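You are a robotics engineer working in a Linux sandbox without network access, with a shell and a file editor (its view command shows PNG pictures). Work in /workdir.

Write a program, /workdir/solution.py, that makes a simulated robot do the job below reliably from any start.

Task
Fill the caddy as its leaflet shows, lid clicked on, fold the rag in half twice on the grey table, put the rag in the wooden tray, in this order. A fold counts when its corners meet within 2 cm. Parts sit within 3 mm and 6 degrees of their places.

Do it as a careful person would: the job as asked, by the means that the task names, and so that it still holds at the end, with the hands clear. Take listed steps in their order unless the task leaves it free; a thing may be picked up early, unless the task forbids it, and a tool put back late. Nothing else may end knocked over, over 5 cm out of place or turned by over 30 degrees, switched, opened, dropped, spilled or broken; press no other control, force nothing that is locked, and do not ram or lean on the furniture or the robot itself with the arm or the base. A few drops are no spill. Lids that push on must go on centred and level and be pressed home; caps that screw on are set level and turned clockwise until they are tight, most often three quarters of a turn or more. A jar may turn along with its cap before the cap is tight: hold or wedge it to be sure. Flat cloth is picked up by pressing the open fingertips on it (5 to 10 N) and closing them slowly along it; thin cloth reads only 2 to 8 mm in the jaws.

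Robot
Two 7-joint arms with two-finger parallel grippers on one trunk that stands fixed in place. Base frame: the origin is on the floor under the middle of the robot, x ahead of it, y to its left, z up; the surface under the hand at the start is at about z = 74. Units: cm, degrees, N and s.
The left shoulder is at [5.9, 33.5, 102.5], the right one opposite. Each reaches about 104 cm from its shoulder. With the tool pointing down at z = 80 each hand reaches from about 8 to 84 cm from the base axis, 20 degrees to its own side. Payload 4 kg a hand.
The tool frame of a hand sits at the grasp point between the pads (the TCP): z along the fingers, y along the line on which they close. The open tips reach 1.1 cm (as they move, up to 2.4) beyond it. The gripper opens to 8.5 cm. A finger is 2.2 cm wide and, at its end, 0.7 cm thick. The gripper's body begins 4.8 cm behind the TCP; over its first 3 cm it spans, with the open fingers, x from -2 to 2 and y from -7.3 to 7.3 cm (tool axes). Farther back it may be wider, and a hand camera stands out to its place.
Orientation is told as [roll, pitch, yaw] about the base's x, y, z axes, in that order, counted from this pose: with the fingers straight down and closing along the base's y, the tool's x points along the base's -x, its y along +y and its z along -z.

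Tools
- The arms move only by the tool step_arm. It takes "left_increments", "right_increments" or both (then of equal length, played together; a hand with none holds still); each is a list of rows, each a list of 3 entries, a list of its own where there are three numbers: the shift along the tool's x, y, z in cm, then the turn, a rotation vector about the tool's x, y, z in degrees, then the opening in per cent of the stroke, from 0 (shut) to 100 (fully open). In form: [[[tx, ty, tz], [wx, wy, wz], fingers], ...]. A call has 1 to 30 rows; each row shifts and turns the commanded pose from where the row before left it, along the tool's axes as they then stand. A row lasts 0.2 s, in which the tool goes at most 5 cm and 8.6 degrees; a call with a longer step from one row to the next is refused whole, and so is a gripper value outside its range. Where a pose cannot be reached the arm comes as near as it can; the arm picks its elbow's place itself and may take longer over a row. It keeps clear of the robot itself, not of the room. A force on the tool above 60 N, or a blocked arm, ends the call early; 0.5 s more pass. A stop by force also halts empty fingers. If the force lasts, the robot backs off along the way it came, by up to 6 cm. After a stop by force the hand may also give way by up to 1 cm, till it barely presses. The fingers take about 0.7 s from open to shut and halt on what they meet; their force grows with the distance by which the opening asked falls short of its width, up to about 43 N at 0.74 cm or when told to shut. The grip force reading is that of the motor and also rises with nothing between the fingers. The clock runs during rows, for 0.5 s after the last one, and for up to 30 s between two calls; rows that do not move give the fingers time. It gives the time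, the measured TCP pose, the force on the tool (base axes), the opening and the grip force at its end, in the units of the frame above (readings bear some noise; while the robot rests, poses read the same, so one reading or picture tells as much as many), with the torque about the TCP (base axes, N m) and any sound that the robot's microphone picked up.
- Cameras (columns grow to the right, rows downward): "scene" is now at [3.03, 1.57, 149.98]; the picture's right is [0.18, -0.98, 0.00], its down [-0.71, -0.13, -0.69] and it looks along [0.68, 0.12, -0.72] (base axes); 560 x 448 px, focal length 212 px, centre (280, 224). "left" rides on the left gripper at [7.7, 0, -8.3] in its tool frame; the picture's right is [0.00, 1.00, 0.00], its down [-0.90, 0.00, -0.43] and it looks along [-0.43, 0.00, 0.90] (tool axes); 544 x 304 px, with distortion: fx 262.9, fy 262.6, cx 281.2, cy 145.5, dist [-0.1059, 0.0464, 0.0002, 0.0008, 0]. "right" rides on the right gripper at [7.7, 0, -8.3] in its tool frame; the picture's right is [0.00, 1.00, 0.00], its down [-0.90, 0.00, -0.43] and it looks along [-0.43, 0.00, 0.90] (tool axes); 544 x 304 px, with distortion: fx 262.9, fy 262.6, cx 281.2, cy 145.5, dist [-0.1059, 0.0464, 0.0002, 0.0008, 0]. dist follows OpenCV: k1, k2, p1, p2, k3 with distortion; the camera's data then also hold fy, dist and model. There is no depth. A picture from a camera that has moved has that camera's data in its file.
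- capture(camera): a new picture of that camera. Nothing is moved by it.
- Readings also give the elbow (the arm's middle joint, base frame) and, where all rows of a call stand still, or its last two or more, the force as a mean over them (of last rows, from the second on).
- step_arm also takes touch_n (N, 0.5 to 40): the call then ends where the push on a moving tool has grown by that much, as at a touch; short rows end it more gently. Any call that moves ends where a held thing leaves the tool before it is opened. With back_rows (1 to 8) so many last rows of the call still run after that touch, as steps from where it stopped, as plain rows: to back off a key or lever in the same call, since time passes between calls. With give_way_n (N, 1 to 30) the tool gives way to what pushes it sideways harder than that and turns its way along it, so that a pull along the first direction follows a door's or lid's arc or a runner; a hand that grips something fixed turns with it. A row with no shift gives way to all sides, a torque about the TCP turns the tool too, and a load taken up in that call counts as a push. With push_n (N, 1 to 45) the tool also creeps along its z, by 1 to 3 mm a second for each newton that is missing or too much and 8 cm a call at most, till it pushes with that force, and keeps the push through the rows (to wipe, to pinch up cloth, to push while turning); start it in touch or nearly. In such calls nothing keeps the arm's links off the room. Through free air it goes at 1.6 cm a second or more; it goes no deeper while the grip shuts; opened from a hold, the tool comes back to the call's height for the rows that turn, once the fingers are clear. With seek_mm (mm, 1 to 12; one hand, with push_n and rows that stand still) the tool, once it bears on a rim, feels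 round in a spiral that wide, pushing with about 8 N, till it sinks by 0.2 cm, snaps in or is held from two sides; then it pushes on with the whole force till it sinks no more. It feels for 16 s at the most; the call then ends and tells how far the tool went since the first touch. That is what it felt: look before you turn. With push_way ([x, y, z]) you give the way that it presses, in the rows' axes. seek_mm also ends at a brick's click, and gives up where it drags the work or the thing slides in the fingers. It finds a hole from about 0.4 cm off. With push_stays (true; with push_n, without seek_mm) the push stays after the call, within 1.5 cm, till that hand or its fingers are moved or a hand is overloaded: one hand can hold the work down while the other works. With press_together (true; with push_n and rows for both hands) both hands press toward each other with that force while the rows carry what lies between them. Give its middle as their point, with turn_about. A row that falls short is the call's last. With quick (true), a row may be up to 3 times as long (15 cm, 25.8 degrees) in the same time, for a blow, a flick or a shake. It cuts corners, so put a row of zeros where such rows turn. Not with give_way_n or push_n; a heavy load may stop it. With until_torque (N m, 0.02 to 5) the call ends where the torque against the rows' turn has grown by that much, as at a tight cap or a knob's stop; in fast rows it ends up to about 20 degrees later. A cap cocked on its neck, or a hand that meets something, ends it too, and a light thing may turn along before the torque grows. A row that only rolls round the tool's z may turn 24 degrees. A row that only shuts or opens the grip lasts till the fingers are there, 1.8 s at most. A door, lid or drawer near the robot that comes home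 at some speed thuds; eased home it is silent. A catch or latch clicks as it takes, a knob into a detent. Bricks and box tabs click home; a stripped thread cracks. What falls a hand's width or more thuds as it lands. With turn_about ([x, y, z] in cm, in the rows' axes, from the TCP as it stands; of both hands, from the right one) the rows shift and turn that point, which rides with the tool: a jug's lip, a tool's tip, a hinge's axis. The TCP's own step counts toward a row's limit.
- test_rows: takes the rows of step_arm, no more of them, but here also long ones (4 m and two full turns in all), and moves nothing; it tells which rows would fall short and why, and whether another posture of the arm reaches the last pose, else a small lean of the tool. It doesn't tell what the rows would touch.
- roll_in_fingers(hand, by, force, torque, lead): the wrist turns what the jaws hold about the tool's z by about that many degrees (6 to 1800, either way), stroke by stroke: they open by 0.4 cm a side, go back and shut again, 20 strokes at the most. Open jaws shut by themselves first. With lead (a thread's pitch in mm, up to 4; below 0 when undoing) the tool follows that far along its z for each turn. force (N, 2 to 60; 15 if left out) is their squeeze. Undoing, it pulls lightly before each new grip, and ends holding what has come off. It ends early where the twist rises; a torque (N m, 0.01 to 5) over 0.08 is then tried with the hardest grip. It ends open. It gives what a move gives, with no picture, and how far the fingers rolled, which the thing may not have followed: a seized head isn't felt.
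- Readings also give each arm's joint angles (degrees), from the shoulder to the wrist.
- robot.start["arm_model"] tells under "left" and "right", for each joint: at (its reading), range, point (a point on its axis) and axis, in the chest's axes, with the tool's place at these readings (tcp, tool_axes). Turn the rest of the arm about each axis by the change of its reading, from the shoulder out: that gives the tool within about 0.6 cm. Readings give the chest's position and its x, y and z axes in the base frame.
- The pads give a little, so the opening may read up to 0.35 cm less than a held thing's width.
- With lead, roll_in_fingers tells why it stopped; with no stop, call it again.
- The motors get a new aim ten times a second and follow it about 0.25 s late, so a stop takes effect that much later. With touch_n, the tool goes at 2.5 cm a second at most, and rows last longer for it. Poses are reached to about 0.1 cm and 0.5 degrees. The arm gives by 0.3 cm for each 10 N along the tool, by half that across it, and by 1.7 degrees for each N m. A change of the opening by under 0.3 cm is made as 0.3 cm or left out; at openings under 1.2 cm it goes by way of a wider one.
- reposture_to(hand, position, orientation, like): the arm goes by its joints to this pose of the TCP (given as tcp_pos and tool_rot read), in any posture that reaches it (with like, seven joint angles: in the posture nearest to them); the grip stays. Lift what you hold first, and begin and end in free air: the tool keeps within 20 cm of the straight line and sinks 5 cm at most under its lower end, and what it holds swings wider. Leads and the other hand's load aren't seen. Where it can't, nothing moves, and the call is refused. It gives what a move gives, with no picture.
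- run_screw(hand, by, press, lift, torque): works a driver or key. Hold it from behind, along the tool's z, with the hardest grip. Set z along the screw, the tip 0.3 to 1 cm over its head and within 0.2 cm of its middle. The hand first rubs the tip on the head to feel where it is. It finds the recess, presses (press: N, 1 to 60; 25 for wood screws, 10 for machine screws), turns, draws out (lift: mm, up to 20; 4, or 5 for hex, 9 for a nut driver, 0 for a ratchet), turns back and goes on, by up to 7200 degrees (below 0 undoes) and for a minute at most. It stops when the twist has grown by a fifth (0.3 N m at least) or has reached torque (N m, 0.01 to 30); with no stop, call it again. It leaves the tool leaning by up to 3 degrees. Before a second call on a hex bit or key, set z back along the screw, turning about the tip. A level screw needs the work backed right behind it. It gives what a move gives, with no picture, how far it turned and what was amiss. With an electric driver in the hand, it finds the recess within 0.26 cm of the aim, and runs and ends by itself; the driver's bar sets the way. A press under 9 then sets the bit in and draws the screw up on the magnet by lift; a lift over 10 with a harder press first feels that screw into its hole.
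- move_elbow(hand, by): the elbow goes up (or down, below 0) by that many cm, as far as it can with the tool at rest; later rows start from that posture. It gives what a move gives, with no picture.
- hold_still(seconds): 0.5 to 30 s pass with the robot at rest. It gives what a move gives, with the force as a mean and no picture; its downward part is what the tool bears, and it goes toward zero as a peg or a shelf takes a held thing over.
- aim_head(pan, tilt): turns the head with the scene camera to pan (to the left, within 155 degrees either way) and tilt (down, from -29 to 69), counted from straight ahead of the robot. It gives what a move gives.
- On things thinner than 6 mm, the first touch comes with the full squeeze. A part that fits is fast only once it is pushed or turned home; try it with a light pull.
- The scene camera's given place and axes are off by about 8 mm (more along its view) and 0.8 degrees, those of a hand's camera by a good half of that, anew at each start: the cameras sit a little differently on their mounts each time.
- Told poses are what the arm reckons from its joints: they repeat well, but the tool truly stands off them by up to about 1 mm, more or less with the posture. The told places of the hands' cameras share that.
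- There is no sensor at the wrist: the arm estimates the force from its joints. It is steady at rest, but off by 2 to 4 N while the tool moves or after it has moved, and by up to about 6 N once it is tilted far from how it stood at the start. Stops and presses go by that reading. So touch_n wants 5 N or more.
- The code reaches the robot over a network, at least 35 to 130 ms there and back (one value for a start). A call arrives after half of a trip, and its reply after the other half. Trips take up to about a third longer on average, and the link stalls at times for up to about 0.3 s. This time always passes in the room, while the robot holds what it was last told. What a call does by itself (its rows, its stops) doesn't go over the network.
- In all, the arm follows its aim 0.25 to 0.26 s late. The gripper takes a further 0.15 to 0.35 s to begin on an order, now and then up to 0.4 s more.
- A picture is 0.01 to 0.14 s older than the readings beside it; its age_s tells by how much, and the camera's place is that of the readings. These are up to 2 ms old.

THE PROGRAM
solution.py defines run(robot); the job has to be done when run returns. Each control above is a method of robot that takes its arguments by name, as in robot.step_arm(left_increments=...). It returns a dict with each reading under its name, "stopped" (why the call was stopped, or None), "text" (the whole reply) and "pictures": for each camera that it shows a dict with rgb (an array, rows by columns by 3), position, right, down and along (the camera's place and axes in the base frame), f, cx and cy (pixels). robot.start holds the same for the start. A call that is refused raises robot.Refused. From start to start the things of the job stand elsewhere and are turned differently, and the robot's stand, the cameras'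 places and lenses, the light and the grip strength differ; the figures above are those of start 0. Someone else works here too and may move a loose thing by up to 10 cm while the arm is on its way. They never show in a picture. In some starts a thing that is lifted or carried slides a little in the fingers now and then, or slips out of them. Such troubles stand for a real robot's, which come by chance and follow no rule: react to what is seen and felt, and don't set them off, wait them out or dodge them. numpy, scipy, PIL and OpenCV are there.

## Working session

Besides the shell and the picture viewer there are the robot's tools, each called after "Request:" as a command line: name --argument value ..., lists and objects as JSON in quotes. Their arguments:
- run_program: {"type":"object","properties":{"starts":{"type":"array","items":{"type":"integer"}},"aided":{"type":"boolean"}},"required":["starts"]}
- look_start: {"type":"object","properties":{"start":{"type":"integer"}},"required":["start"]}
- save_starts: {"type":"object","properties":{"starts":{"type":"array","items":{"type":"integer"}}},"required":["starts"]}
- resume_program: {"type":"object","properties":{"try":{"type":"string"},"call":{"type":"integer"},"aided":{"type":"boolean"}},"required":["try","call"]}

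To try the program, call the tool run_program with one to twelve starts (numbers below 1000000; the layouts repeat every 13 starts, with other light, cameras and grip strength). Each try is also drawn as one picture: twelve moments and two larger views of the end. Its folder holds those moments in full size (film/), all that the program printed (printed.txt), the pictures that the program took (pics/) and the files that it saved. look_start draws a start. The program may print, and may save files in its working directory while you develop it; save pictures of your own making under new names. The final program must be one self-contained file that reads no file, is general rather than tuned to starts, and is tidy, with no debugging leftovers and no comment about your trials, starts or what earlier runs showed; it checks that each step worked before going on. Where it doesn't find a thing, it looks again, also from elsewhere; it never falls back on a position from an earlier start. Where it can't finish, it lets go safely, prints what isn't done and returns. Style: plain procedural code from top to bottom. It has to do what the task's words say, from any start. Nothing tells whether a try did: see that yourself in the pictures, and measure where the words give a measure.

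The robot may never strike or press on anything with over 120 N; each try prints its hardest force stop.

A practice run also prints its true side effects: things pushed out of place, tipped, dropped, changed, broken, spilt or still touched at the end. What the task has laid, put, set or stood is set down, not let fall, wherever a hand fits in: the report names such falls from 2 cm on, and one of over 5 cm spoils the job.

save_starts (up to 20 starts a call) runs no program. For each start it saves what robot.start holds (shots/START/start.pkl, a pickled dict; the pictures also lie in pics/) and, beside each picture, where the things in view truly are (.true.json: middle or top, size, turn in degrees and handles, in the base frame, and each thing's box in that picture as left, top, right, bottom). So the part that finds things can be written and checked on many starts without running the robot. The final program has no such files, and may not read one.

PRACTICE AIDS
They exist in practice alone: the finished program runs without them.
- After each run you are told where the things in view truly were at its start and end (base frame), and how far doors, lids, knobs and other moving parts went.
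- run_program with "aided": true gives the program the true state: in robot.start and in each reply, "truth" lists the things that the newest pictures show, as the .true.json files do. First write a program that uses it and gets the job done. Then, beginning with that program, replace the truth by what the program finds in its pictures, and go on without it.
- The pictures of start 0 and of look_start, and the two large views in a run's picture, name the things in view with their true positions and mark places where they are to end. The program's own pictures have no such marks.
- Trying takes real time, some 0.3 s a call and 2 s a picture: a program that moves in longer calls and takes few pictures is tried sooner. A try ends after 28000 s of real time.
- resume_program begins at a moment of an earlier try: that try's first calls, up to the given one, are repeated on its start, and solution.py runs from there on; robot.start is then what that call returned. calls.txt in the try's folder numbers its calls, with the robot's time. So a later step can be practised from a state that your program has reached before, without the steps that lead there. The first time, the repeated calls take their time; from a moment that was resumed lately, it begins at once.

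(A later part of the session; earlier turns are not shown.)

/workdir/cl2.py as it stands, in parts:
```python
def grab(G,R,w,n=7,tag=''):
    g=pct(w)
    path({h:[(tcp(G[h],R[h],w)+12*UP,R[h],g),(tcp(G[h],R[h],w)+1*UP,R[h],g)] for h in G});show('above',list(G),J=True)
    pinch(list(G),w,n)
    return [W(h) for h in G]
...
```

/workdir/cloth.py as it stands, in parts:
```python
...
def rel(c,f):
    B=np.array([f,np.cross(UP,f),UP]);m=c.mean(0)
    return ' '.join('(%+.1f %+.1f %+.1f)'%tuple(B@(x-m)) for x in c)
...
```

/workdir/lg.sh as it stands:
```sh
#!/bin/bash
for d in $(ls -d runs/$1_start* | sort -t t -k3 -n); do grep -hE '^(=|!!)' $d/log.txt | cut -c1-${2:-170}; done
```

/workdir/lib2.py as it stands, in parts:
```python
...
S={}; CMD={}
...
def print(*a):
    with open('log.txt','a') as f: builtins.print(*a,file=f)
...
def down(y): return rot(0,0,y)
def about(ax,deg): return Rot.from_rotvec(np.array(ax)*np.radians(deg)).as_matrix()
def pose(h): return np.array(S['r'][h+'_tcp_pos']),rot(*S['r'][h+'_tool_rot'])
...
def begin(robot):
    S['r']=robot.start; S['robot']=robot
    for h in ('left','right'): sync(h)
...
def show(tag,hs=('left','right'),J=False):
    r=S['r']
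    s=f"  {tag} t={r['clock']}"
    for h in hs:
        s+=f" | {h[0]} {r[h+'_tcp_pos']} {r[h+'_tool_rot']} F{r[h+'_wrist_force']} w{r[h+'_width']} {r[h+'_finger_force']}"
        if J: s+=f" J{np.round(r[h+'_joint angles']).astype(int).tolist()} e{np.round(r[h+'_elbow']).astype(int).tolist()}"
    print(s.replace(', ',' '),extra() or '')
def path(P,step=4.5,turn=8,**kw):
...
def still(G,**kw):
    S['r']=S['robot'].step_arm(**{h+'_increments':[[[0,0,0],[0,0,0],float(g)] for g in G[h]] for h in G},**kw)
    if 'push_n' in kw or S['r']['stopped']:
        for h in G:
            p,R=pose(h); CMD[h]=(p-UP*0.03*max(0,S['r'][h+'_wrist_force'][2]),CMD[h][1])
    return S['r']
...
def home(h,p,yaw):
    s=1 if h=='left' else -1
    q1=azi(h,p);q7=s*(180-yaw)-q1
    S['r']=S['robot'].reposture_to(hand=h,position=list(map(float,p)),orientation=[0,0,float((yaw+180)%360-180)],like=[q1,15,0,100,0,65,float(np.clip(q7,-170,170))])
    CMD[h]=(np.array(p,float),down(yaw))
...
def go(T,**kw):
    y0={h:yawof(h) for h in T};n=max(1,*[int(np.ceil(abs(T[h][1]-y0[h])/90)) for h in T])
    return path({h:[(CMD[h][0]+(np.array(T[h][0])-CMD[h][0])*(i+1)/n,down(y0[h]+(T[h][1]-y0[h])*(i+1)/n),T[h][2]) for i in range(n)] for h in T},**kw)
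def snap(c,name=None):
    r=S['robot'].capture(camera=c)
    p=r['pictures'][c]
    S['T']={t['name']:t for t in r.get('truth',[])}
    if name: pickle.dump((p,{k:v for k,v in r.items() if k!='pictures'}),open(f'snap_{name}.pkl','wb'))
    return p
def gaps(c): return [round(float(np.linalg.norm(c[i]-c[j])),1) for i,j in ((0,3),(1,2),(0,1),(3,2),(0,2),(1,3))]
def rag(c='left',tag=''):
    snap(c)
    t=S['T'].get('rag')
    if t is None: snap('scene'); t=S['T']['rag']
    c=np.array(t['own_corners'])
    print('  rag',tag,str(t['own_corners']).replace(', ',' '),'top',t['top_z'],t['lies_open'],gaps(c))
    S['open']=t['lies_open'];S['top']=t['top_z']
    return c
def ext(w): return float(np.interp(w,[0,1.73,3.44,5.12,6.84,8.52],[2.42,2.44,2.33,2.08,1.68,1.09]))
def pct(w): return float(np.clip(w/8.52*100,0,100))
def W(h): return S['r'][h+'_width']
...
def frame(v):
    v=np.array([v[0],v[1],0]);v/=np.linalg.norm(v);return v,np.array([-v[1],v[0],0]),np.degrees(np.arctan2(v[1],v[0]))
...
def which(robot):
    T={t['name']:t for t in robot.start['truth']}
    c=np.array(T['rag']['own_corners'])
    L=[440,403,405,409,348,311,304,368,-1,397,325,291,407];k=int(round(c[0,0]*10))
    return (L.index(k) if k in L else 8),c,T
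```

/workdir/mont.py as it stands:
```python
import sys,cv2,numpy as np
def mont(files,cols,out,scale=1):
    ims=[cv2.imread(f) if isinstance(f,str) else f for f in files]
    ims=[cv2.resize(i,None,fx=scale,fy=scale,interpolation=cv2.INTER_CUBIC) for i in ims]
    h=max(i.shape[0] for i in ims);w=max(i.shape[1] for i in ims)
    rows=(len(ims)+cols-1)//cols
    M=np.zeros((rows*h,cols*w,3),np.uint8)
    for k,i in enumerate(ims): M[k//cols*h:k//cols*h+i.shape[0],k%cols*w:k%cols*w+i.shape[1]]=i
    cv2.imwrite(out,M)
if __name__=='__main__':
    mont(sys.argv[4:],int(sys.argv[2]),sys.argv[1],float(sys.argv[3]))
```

View /workdir/runs/023_start6/film.png

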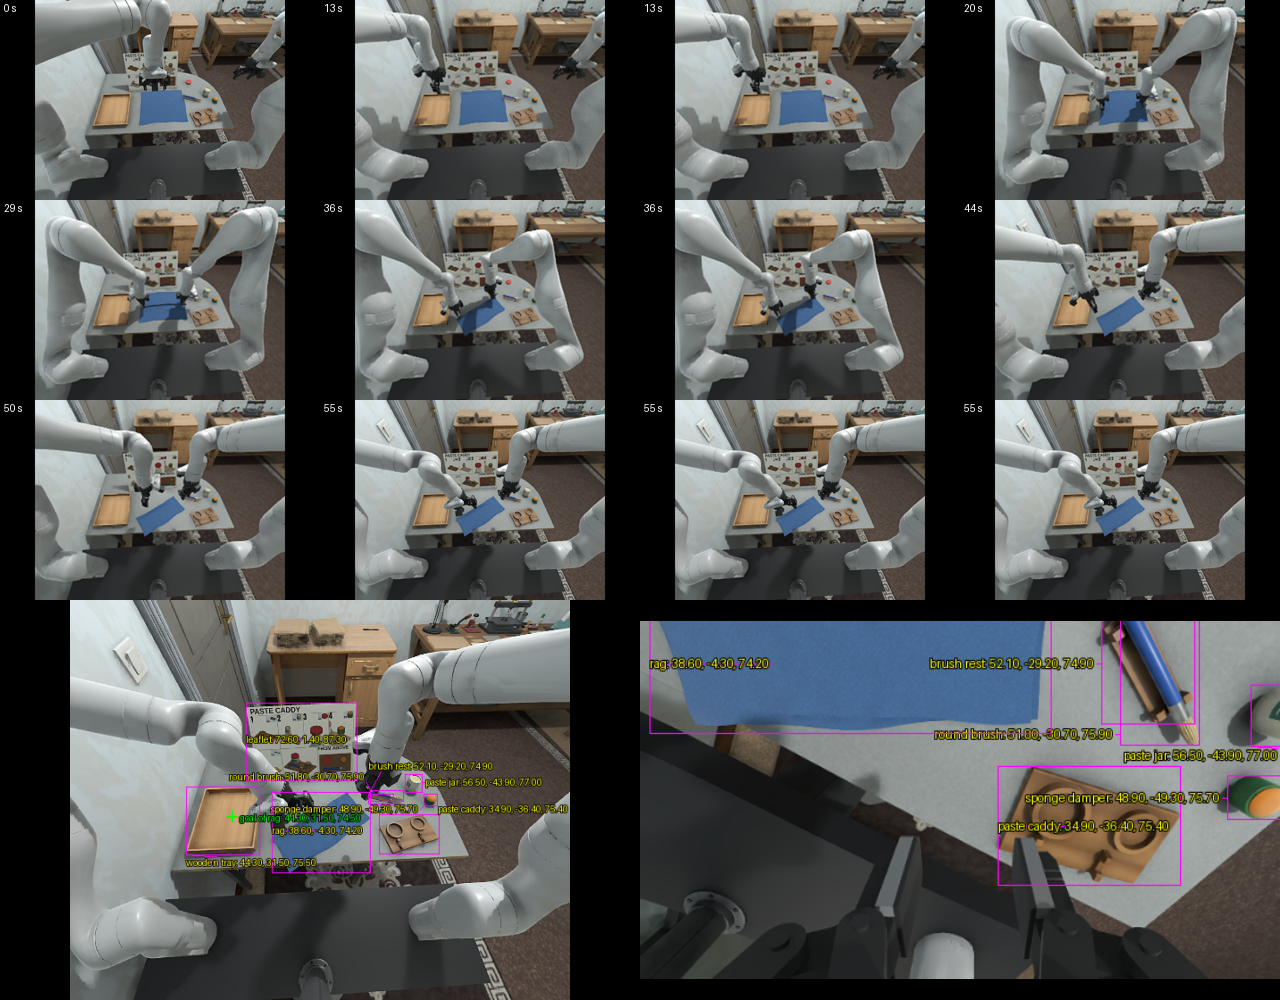

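```bash
cd /workdir && ls runs/023_start6/film runs/022_start9/pics | head -70 | tr '\n' ' '; python3 - <<'E'
from mont import mont
import glob
f=sorted(glob.glob('runs/022_start9/pics/*_right.png'))
mont([f[2],f[3],f[5],f[6]],2,'v/m.png',1)
E
```

```text
runs/022_start9/pics: 000_left.json 000_left.png 000_right.json 000_right.png 000_scene.json 000_scene.png 018_right.json 018_right.png 022_left.json 022_left.png 023_right.json 023_right.png 025_left.json 025_left.png 026_right.json 026_right.png 029_left.json 029_left.png 030_right.json 030_right.png 031_right.json 031_right.png 033_right.json 033_right.png 034_scene.json 034_scene.png 036_right.json 036_right.png 037_left.json 037_left.png 040_right.json 040_right.png 041_left.json 041_left.png 046_right.json 046_right.png 047_left.json 047_left.png  runs/023_start6/film: 00_0s.png 01_13s.png 02_13s.png 03_20s.png 04_29s.png 05_36s.png 06_36s.png 07_44s.png 08_50s.png 09_55s.png 10_55s.png 11_55s.png 
```

View /workdir/v/m.png

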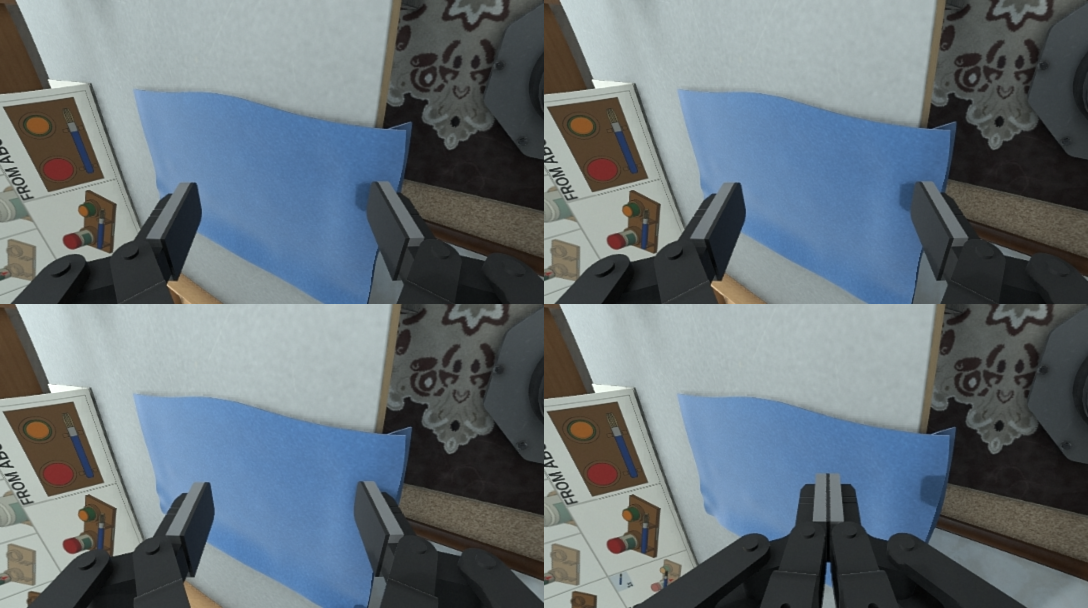

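```bash
cd /workdir && python3 - <<'E'
import cv2,numpy as np
a=cv2.imread('runs/023_start6/film/08_50s.png');b=cv2.imread('runs/023_start6/film/10_55s.png');c=cv2.imread('runs/022_start9/pics/034_scene.png');d=cv2.imread('runs/022_start9/pics/018_right.png')
print(a.shape)
z=lambda i,x,y:cv2.resize(i[y:y+130,x:x+180],None,fx=3,fy=3,interpolation=cv2.INTER_CUBIC)
cv2.imwrite('v/m.png',np.vstack([np.hstack([z(a,220,130),z(b,190,150)]),np.hstack([z(c,200,130),cv2.resize(d,(540,390))])]))
E
```

```text
(400, 640, 3)
```

View /workdir/v/m.png

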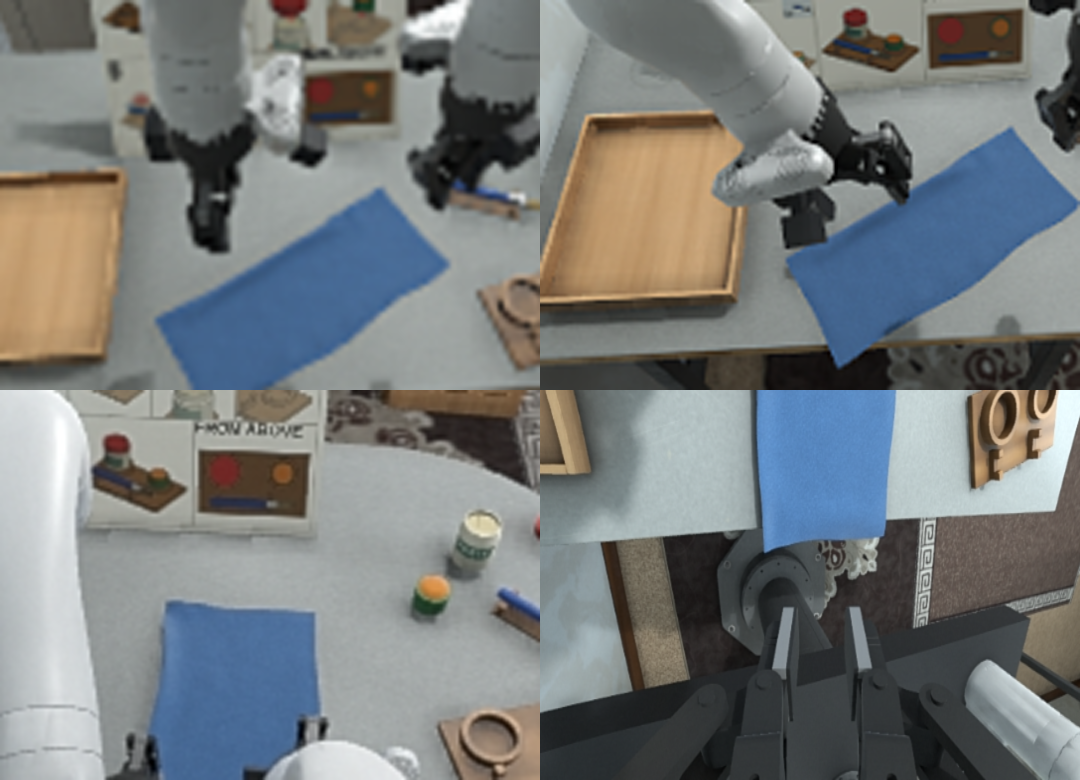

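```bash
cd /workdir && cat > cl6.py <<'E'
EX=np.array([1.,0,0]);EY=np.array([0,1.,0]);HS=('left','right')
def tip(h):
    return CMD[h][0]+2.42*CMD[h][1][:,2]
def T_(p,R,g=0): return (np.array(p,float)-2.42*R[:,2],R,g)
def f1E(c,edge,yc,d=4,th=50,il=2.3,tl=15,tr=-8):
    ex,ey,a=frame(c[3]-c[0]+c[2]-c[1]);c[:,2]=74
    home('left',[45,20,100],a+90);home('right',[45,-22,100],a+90)
    R={'left':down(a+90),'right':down(a+90)}
    G={'left':(c[0]+c[3])/2-il*ey-.1*ex,'right':(c[1]+c[2])/2+3*ey-.1*ex}
    ws=grab(G,R,4.5);C=c.mean(0)-.1*ex
    Z=about(UP,th);F=np.array([edge-d,yc,0])+Z@[13.3,-18.3,0];y=F[1]-5
    P=F-Z@[4,0,0]
    def st(x,y,z,t,f):
        Q=about(UP,t-a);return {h:T_(np.array([x,y,74+z])+Q@(G[h]-C),Q@about(ey,f*(tl if h=='left' else tr))@R[h]) for h in G}
    def sweep(L,**kw):
        q=[st(*x) for x in L];path({h:[k[h] for k in q] for h in HS},**kw)
    sweep([(C[0]-4,C[1],9,a,0),(edge-2,y,16,0,0)],step=3)
    sweep([(edge-2,y,11,0,0),(edge+6,y,9,th*.4,0),(edge+11,y+1,7,th*.8,.3),(P[0],P[1],4.5,th,.7),(F[0],F[1],1.2,th,1)],step=2);show('laid',J=True)
    h='right';still({h:[28]*3})
    path({h:[(CMD[h][0]+UP*3,CMD[h][1],28)]},step=1)
    path({h:[(CMD[h][0]+UP*14-[4,3,0],CMD[h][1],28)]})
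    c=rag('left')
    print('= fold1E',ws,Z.T@(c[0]-c[3]),Z.T@(c[1]-c[2]),S['top'],'corner',c[0]-[edge,yc,74],c[3]-[edge,yc,74])
    return c
def pad(L,R,w,n,g=None):
    y=R[:,1]*np.sign(R[:,1]@n)
    return (np.array(L,float)-ext(w)*R[:,2]+y*w/2,R,pct(w if g is None else g))
def held(c,idx,h):
    p,R=pose(h);t=p+2.42*R[:,2]
    return ' '.join(str(R.T@(c[i]-t)) for i in idx)
def scoop(x,y,tau=55,w=7,low=-2.6):
    h='right';Rf=lambda t:about(EX,t)@down(180)
    R=Rf(tau);n=UP
    go({h:([x+12,y-16,96],180,pct(w))})
    path({h:[pad((x+3,y-9,88),Rf(35),w,n),pad((x,y-6,81),R,w,n),pad((x,y-7,74+low),R,w,n)]});show('down',[h],J=True)
    path({h:[pad((x,y,74+low),R,w,n)]},step=2);snap(h)
    path({h:[pad((x,y,73.8),R,w,n)]},step=.8);show('scooped',[h],J=True);snap(h);snap('left')
    ws=[7,6,5,4,3,2.3,1.6,1,.5,0,0,0]
    path({h:[pad((x,y,73.8),R,ws[i],n,ws[min(i+1,11)]) for i in range(12)]});show('shut',[h]);snap('left')
    return W(h)
def f2F(c,edge,ye,tau=55,b=1.6,xg=2.5,th1=50,th2=70,hc=15,reach=25):
    P=(c[0]+c[3])/2;P[2]=74;Z1=about(UP,th1)
    w=scoop(edge-xg,P[1]+b,tau);c=rag('right');o=f'= grip {w} {held(c,(0,3),"right")}'
    TR=tip('right');TR[2]=74;D=tip('left')-TR;D[2]=0
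    Z=about(UP,th2);u=Z@-EY;nv=Z@EX;O=np.array([edge,ye,74.])
    def st(s,z,t,ta,lean,n=0):
        Q=about(UP,t-th1);p=O+s*u+n*nv+z*UP;Zt=about(UP,t)
        return {'right':T_(p,Q@about(EX,ta)@down(180)),'left':T_(p+Q@D,Zt@about(EX,-lean)@about(EY,12)@down(90))}
    def sweep(L,**kw):
        q=[st(*x) for x in L];path({h:[k[h] for k in q] for h in HS},**kw)
    s0=(TR-O)@u;n0=(TR-O)@nv
    sweep([(s0,3,th1,tau,0,n0),(s0+1,14,th1+5,45,10,n0),(-4,34,th2,35,15)],step=3);show('up',J=True)
    c=rag('right');snap('scene');B=np.array([u,nv,UP]);f=lambda c,i:' '.join(str(B@(c[k]-O)) for k in i)
    print(o,'up',[W(h) for h in HS],held(c,(0,3),'right'),'tail',f(c,(1,2)))
    sweep([(-4,22,th2,35,10),(8,hc+2,th2,30,0),(reach,hc,th2,20,-10)],step=2.5);show('combed',J=True)
    c=rag('right');snap('left');snap('scene');print('= combed',f(c,(1,2)),'held',held(c,(0,3),'right'))
    E=B@((c[1]+c[2])/2-O);q=Z1.T@(TR-P);bu,bn=-q[1],q[0]
    r=18-bu-1.;sf=E[0]+bu+r;n=E[1]+bn
    sweep([(sf+3,r+1,th2,25,0,n)]+[(sf-r*np.sin(t),1.1+r*np.cos(t),th2,25+20*t/1.57,12*t/1.57,n) for t in np.radians([0,25,50,70,82,90])],step=1.5);show('laid',J=True)
    def rep(tag):
        c=rag('right');print('= '+tag,rel(c,u),'MAX',max(gaps(c)),S['top'],S['open']);return c
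    rep('laid');snap('left')
    L=tip('right');R=CMD['right'][1];pl=CMD['left'];back=-R[:,2]*[1,1,0];back/=np.linalg.norm(back)
    path({'right':[pad(L,R,w,UP,g) for w,g in((0,.8),(.8,1.6),(1.6,2.4),(2.4,2.4),(2.4,2.4))],'left':[(pl[0],pl[1],28)]*5})
    path({'right':[pad(L+back*3+.3*UP,R,2.4,UP),pad(L+back*6+3*UP,R,2.4,UP)],'left':[(pl[0]+UP*2,pl[1],28),(pl[0]+UP*5,pl[1],28)]},step=.8)
    path({'right':[T_(L+back*8+16*UP+8*EX,down(180),28)],'left':[(pl[0]+UP*16+8*EX+4*EY,down(160),28)]})
    c=rep('END');snap('left')
    return c
E
cat > main.py <<'E'
def run(robot):
    import os
    begin(robot);k=int(os.getcwd().split('start')[-1])
    s,c,T=which(robot)
    edge=T['grey table']['top'][0]-29;ty=T['grey table']['top'][1]
    d,tau={6:(4,55),4:(4.6,55),1:(4,50),0:(4.6,50)}[k]
    print('== start',k,d,tau)
    try:
        c=f1E(c,edge,np.clip(7,ty+5,ty+11),d);c=f2F(c,edge,np.clip(4,ty-5,ty+8),tau)
    except Abort: snap('right');snap('scene')
E
cat lib2.py cloth.py cl2.py cl6.py main.py > solution.py && python3 mock.py 1 4
```

```text
mock ok 1 57.5
mock ok 4 56.9
```

Request:
run_program --starts '[6,4,1,0]' --aided true

```text
start 6: the program ran to its end; ended at 42 s after 15 calls; force stops 0; side effects: paste rag is still touched; picture: runs/024_start6/film.png
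truly, at the start (base frame, cm): paste caddy middle [34.9, -36.4, 75.4], turned -76.0 degrees; paste jar middle [56.5, -43.9, 77.0], turned 159.0 degrees; sponge damper middle [48.9, -49.3, 75.7], turned 84.0 degrees; round brush middle [51.8, -30.7, 75.9], turned -109.0 degrees; jar lid middle [70.3, -31.9, 74.7], turned -17.0 degrees; rag middle [46.5, -6.0, 74.1], its own corners [[30.4, 12.3, 74.1], [31.6, -23.9, 74.1], [61.6, -23.8, 74.1], [60.4, 12.5, 74.3]], 100% lying open; grey table top [55.3, -4.0, 74.0], turned -90.0 degrees; wooden tray top [44.3, 31.5, 74.5], turned -90.0 degrees; brush rest middle [52.1, -29.2, 74.9], turned -109.0 degrees; leaflet middle [72.6, 1.4, 87.3], turned -87.0 degrees
truly, at the end (base frame, cm): paste caddy middle [34.9, -36.4, 75.4], turned -76.0 degrees; paste jar middle [56.5, -43.9, 77.0], turned 159.0 degrees; round brush middle [51.8, -30.7, 75.9], turned -109.0 degrees; jar lid middle [70.3, -31.9, 74.7], turned -17.0 degrees; rag middle [41.3, 0.8, 74.3], its own corners [[22.3, 6.6, 73.5], [50.7, -15.5, 74.3], [51.5, -15.8, 74.1], [23.0, 6.5, 73.4]], 52% lying open; grey table top [55.3, -4.0, 74.0], turned -90.0 degrees; wooden tray top [44.3, 31.5, 74.5], turned -90.0 degrees; wooden tray middle [44.3, 31.5, 75.5], turned -90.0 degrees; leaflet middle [72.6, 1.4, 87.3], turned -87.0 degrees; brush rest middle [52.1, -29.2, 74.9], turned -109.0 degrees

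start 4: the program ran to its end; ended at 66 s after 36 calls; force stops 0; side effects: none; picture: runs/024_start4/film.png
truly, at the start (base frame, cm): paste caddy middle [37.7, -38.2, 75.4], turned 91.0 degrees; paste jar middle [52.9, -26.2, 77.0], turned 166.0 degrees; sponge damper middle [58.3, -37.6, 75.7], turned -145.0 degrees; round brush middle [50.0, -41.5, 75.9], turned -89.0 degrees; jar lid middle [68.3, -46.8, 74.7], turned -25.0 degrees; rag middle [51.4, -1.0, 74.1], its own corners [[34.8, 16.9, 74.1], [37.0, -19.3, 74.1], [67.1, -18.3, 74.1], [64.8, 17.8, 74.3]], 100% lying open; grey table top [60.3, -4.0, 74.0], turned -90.0 degrees; wooden tray top [49.3, 31.5, 74.5], turned -90.0 degrees; brush rest middle [49.8, -40.0, 74.9], turned -89.0 degrees
truly, at the end (base frame, cm): paste caddy middle [37.7, -38.2, 75.4], turned 91.0 degrees; paste jar middle [52.9, -26.2, 77.0], turned 166.0 degrees; sponge damper middle [58.3, -37.6, 75.7], turned -145.0 degrees; round brush middle [50.0, -41.5, 75.9], turned -89.0 degrees; jar lid middle [68.3, -46.8, 74.7], turned -25.0 degrees; rag middle [47.2, 5.8, 74.7], its own corners [[36.5, 1.8, 74.4], [40.5, 1.1, 74.1], [39.3, 0.5, 74.2], [36.9, 1.9, 75.1]], 29% lying open; grey table top [60.3, -4.0, 74.0], turned -90.0 degrees; wooden tray top [49.3, 31.5, 74.5], turned -90.0 degrees; wooden tray middle [49.3, 31.5, 75.5], turned -90.0 degrees; leaflet middle [78.1, 3.1, 87.3], turned -92.0 degrees; brush rest middle [49.8, -40.0, 74.9], turned -89.0 degrees

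start 1: the program ran to its end; ended at 70 s after 36 calls; force stops 0; side effects: none; picture: runs/024_start1/film.png
truly, at the start (base frame, cm): paste caddy middle [46.6, -33.9, 75.4], turned 108.0 degrees; paste jar middle [66.6, -29.0, 77.0], turned 3.0 degrees; sponge damper middle [69.1, -39.9, 75.7], turned -18.0 degrees; round brush middle [59.5, -38.5, 75.9], turned -86.0 degrees; jar lid middle [70.6, -48.4, 74.7], turned 173.0 degrees; rag middle [56.9, -2.7, 74.1], its own corners [[40.3, 15.1, 74.1], [42.6, -21.0, 74.1], [72.6, -19.9, 74.1], [70.3, 16.2, 74.3]], 100% lying open; grey table top [65.3, -4.0, 74.0], turned -90.0 degrees; wooden tray top [54.3, 31.5, 74.5], turned -90.0 degrees; brush rest middle [59.2, -37.1, 74.9], turned -86.0 degrees; wooden tray middle [54.3, 31.5, 75.5], turned -90.0 degrees; leaflet middle [83.3, -3.4, 87.3], turned -89.0 degrees
truly, at the end (base frame, cm): paste caddy middle [46.6, -33.9, 75.4], turned 108.0 degrees; paste jar middle [66.6, -29.0, 77.0], turned 3.0 degrees; sponge damper middle [69.1, -39.9, 75.7], turned -18.0 degrees; round brush middle [59.5, -38.5, 75.9], turned -86.0 degrees; jar lid middle [70.6, -48.4, 74.7], turned 173.0 degrees; rag middle [53.5, 6.2, 74.8], its own corners [[43.3, 0.9, 74.5], [47.9, 1.1, 74.1], [47.3, 0.3, 74.3], [43.5, 1.2, 74.2]], 26% lying open; grey table top [65.3, -4.0, 74.0], turned -90.0 degrees; wooden tray top [54.3, 31.5, 74.5], turned -90.0 degrees; wooden tray middle [54.3, 31.5, 75.5], turned -90.0 degrees; leaflet middle [83.3, -3.4, 87.3], turned -89.0 degrees; brush rest middle [59.2, -37.1, 74.9], turned -86.0 degrees

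start 0: the program ran to its end; ended at 63 s after 27 calls; force stops 0; side effects: paste rag is still touched; picture: runs/024_start0/film.png
truly, at the start (base frame, cm): paste caddy middle [49.2, -24.7, 75.4], turned -88.0 degrees; paste jar middle [71.3, -11.2, 77.0], turned 64.0 degrees; sponge damper middle [70.8, -19.3, 75.7], turned -79.0 degrees; round brush middle [60.2, -26.9, 75.9], turned -76.0 degrees; jar lid middle [80.4, -25.3, 74.7], turned -108.0 degrees; rag middle [59.5, 10.2, 74.1], its own corners [[44.0, 29.0, 74.1], [44.1, -7.2, 74.1], [74.1, -8.0, 74.1], [74.0, 28.2, 74.3]], 100% lying open; grey table top [70.3, 11.0, 74.0], turned -90.0 degrees; wooden tray top [59.3, 46.5, 74.5], turned -90.0 degrees; brush rest middle [59.7, -25.4, 74.9], turned -76.0 degrees
truly, at the end (base frame, cm): paste caddy middle [49.2, -24.7, 75.4], turned -88.0 degrees; paste jar middle [71.3, -11.2, 77.0], turned 64.0 degrees; sponge damper middle [70.8, -19.3, 75.7], turned -79.0 degrees; round brush middle [60.2, -26.9, 75.9], turned -76.0 degrees; jar lid middle [80.4, -25.3, 74.7], turned -108.0 degrees; rag middle [60.4, 4.6, 79.9], its own corners [[62.7, -3.1, 92.3], [50.3, 1.7, 74.2], [48.8, 2.0, 74.1], [62.9, -2.9, 91.9]], 30% lying open; grey table top [70.3, 11.0, 74.0], turned -90.0 degrees; leaflet middle [88.9, 11.3, 87.3], turned -91.0 degrees; brush rest middle [59.7, -25.4, 74.9], turned -76.0 degrees; wooden tray middle [59.3, 46.5, 75.5], turned -90.0 degrees
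```

```bash
cd /workdir && ./lg.sh 024 250
```

```text
== start 0 4.6 50
= fold1E [0.24, 0.24] [-0.3  0.7 -0.2] [-0.4  0.7  0.2] 76.2 corner [-4.4 -0.2 -1.5] [-3.7 -0.4 -1.3]
= grip 0.4 [-0.4 -0.  -3.7] [-0.2  0.2 -3.1] up [0.24, 0.24] [-0.5 -0.  -3.7] [-0.2  0.  -3.2] tail [-0.  -0.5  2.9] [-0.1 -0.8  2.7]
!! None ['left hand out of reach, approached as far as the arm can: row 18 (row 18: joint 4 at its end (1 is at the shou']
== start 1 4 50
= fold1E [0.24, 0.24] [-0.4  0.5  0. ] [-0.3  0.8  0.2] 76.2 corner [-4.2 -0.3 -0.6] [-3.5 -0.3 -0.6]
= grip 0.24 [ 0.1 -0.  -3.8] [-0.1  0.1 -3. ] up [0.24, 0.2] [ 0.1 -0.  -3.8] [ 0.   0.1 -3. ] tail [-1.2  1.6  2.8] [-4.   0.6  2.8]
= combed [6.1 0.7 0.1] [ 6.  -0.2  1.4] held [ 0.2 -0.  -3.7] [ 0.   0.1 -3. ]
= laid (-1.8 -0.2 +1.8) (+2.2 +0.5 -1.6) (+1.9 -0.4 -1.4) (-2.2 +0.1 +1.3) MAX 5.3 78.1 0.25
= END (-2.1 -0.7 +0.2) (+2.2 +1.0 -0.2) (+1.9 +0.1 +0.0) (-2.0 -0.4 -0.1) MAX 4.6 78.2 0.26
== start 4 4.6 55
= fold1E [0.25, 0.25] [-0.4  0.5 -0.2] [-0.3  0.8  0.2] 76.1 corner [-4.3 -0.4 -1.4] [-3.7 -0.4 -1.2]
= grip 0.25 [-0.  -0.  -3.5] [-0.1  0.  -3.1] up [0.25, 0.25] [-0.  -0.  -3.5] [-0.1 -0.  -3.1] tail [0.2 1.5 2.3] [0.2 0.6 2.4]
= combed [5.9 0.5 0.1] [ 4.7 -0.3  0.1] held [-0.1 -0.  -3.5] [-0.   0.  -3.2]
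= laid (-1.1 +0.3 +1.8) (+1.6 +0.1 -1.7) (+0.7 -0.9 -1.5) (-1.2 +0.5 +1.5) MAX 4.4 78.0 0.26
= END (-1.9 -0.2 -0.0) (+2.1 +0.5 -0.3) (+1.2 -0.4 -0.2) (-1.5 +0.1 +0.7) MAX 4.1 77.0 0.29
== start 6 4 55
= fold1E [0.23, 0.23] [-0.4  0.6  0.1] [-0.3  0.8  0.2] 76.3 corner [-4.  -0.4 -0.5] [-3.3 -0.5 -0.6]
!! None ['right hand out of reach, approached as far as the arm can: row 7 (row 7: joint 4 at its end (1 is at the shoul']
```

```bash
cd /workdir && cut -c1-300 runs/024_start4/log.txt | tail -22; tail -3 runs/024_start6/log.txt | cut -c1-300;  tail -2 runs/024_start0/log.txt | cut -c1-300; python3 - <<'E'
from mont import mont
import glob
f=sorted(glob.glob('runs/024_start4/pics/*.png'))[3:]
print([x[-13:] for x in f])
mont([x for x in f if 'scene' not in x][:15],3,'v/m.png',.85)
E
```

```text
== start 4 4.6 55
  above t=8.8 | l [49.73 15.03 77.1] [0.2 0.0 92.0] F[1.0 0.0 1.5] w4.54 0.1 J[22 43 -1 100 1 37 65] e[33 23 133] | r [51.83 -15.78 77.15] [0.0 -0.1 91.8] F[1.0 0.2 -0.9] w4.54 0.0 J[21 44 1 97 -1 39 -108] e[34 -23 133] 
  push t=11.1 | l [49.76 15.0 76.31] [0.0 0.1 92.0] F[-1.8 0.6 7.9] w4.57 0.4 | r [51.89 -15.81 76.22] [0.1 -0.1 91.8] F[-0.9 -0.2 7.7] w4.57 1.8 
  shut t=20.5 | l [49.83 14.98 76.57] [-0.3 0.1 91.6] F[-1.1 -0.1 7.0] w0.25 17.9 | r [51.9 -15.77 76.49] [-0.2 0.0 91.8] F[0.0 0.8 6.8] w0.25 8.5 
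  laid t=28.7 | l [37.18 15.69 77.26] [15.1 0.1 140.0] F[0.5 -1.2 1.0] w0.25 18.8 J[12 38 -6 119 -20 31 41] e[31 28 136] | r [60.84 -4.13 77.27] [-8.0 0.2 139.8] F[0.7 0.7 -1.1] w0.25 8.8 J[20 54 -12 76 10 44 -73] e[38 -22 127] 
  rag  [[27.0 6.6 72.6] [54.9 -15.5 74.3] [55.7 -15.8 74.1] [27.6 6.6 72.8]] top 76.1 0.53 [0.6, 0.9, 35.6, 36.0, 36.4, 35.2]
= fold1E [0.25, 0.25] [-0.4  0.5 -0.2] [-0.3  0.8  0.2] 76.1 corner [-4.3 -0.4 -1.4] [-3.7 -0.4 -1.2]
  down t=38.1 | r [28.81 1.71 75.28] [-55.3 0.0 -179.7] F[1.8 -1.4 -3.1] w6.98 0.1 J[-17 84 -52 140 7 -32 0] e[46 -46 108] 
  scooped t=40.9 | r [28.82 8.71 77.74] [-55.1 0.0 -179.7] F[1.3 -2.1 -4.4] w6.98 0.0 J[-5 79 -57 135 -2 -35 -5] e[47 -37 111] 
  shut t=44.5 | r [28.84 6.25 75.78] [-56.2 0.4 -179.8] F[2.6 0.5 7.2] w0.25 45.1 
  rag  [[28.8 5.4 76.4] [54.9 -15.5 74.3] [55.7 -15.8 74.1] [28.7 5.7 76.1]] top 76.6 0.52 [0.4, 0.9, 33.5, 34.6, 34.3, 33.8]
  up t=47.8 | l [32.12 15.31 110.04] [11.9 15.1 160.0] F[-0.3 -0.2 -0.9] w0.25 18.4 J[14 -11 -7 109 -14 67 4] e[-2 36 144] | r [28.24 4.44 109.61] [-34.1 -1.0 -160.2] F[2.4 -2.2 -1.6] w0.25 44.7 J[-14 17 -65 98 -17 60 -22] e[17 -37 143] 
  rag  [[28.4 3.9 110.5] [32.0 5.3 76.3] [31.7 4.5 76.4] [28.3 4.1 110.2]] top 110.7 0.09 [0.4, 0.9, 34.4, 34.0, 34.3, 34.1]
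= grip 0.25 [-0.  -0.  -3.5] [-0.1  0.  -3.1] up [0.25, 0.25] [-0.  -0.  -3.5] [-0.1 -0.  -3.1] tail [0.2 1.5 2.3] [0.2 0.6 2.4]
  combed t=52.6 | l [60.41 4.98 91.06] [12.0 -10.1 160.0] F[-2.7 -1.3 -0.8] w0.25 18.1 J[20 56 -2 43 -11 91 -2] e[39 21 126] | r [55.24 -5.14 91.31] [-20.0 0.2 -160.0] F[0.5 0.5 -1.7] w0.25 44.4 J[0 46 -38 74 7 63 -10] e[36 -34 132] 
  rag  [[55.3 -5.5 92.3] [37.0 2.5 74.1] [35.6 2.1 74.1] [55.3 -5.4 92.0]] top 92.6 0.35 [0.3, 1.5, 27.0, 27.7, 27.9, 26.8]
= combed [5.9 0.5 0.1] [ 4.7 -0.3  0.1] held [-0.1 -0.  -3.5] [-0.   0.  -3.2]
  laid t=58.6 | l [41.81 14.22 77.16] [11.9 11.9 160.0] F[-0.5 -1.1 1.9] w0.25 17.9 J[6 37 -17 127 -19 6 22] e[31 31 136] | r [37.88 2.96 76.8] [-45.0 0.1 -159.9] F[2.1 -1.0 -1.5] w0.25 44.7 J[-11 66 -50 110 -1 18 4] e[43 -41 120] 
  rag  [[38.0 2.2 77.5] [40.5 1.1 74.1] [39.3 0.5 74.2] [38.0 2.5 77.2]] top 78.0 0.26 [0.4, 1.3, 4.4, 3.8, 3.9, 4.2]
= laid (-1.1 +0.3 +1.8) (+1.6 +0.1 -1.7) (+0.7 -0.9 -1.5) (-1.2 +0.5 +1.5) MAX 4.4 78.0 0.26
  rag  [[36.5 1.8 74.4] [40.5 1.1 74.1] [39.3 0.5 74.2] [36.9 1.9 75.1]] top 77.0 0.29 [0.8, 1.3, 4.1, 2.9, 3.1, 3.8]
= END (-1.9 -0.2 -0.0) (+2.1 +0.5 -0.3) (+1.2 -0.4 -0.2) (-1.5 +0.1 +0.7) MAX 4.1 77.0 0.29
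= fold1E [0.23, 0.23] [-0.4  0.6  0.1] [-0.3  0.8  0.2] 76.3 corner [-4.  -0.4 -0.5] [-3.3 -0.5 -0.6]
!! None ['right hand out of reach, approached as far as the arm can: row 7 (row 7: joint 4 at its end (1 is at the shoul']
  !! t=41.5 | l [32.76 15.74 77.39] [14.9 0.1 139.8] F[2.8 0.6 0.0] w0.23 11.6 J[13 35 -8 127 -22 25 41] e[30 28 137] | r [25.03 2.14 87.46] [-47.0 0.0 179.9] F[0.5 -0.5 -0.3] w7.0 0.1 J[-12 53 -71 145 -28 -25 -3] e[38 -41 128] ['right hand out of reach, approached as far as the arm can: row 7 (row 
!! None ['left hand out of reach, approached as far as the arm can: row 18 (row 18: joint 4 at its end (1 is at the shou']
  !! t=62.4 | l [67.71 7.87 91.72] [12.0 -8.1 160.0] F[-0.4 -2.4 -0.9] w0.24 19.5 J[17 73 7 3 -19 112 -1] e[45 22 114] | r [62.97 -2.57 91.19] [-21.4 0.0 -159.7] F[0.0 2.9 1.5] w0.24 7.7 J[4 58 -41 50 13 76 -10] e[42 -31 125] ['left hand out of reach, approached as far as the arm can: row 18 (row 18
['/014_left.png', '019_right.png', '022_right.png', '/023_left.png', '/025_left.png', '026_right.png', '029_right.png', '030_scene.png', '032_right.png', '/033_left.png', '034_scene.png', '037_right.png', '/038_left.png', '043_right.png', '/044_left.png']
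```

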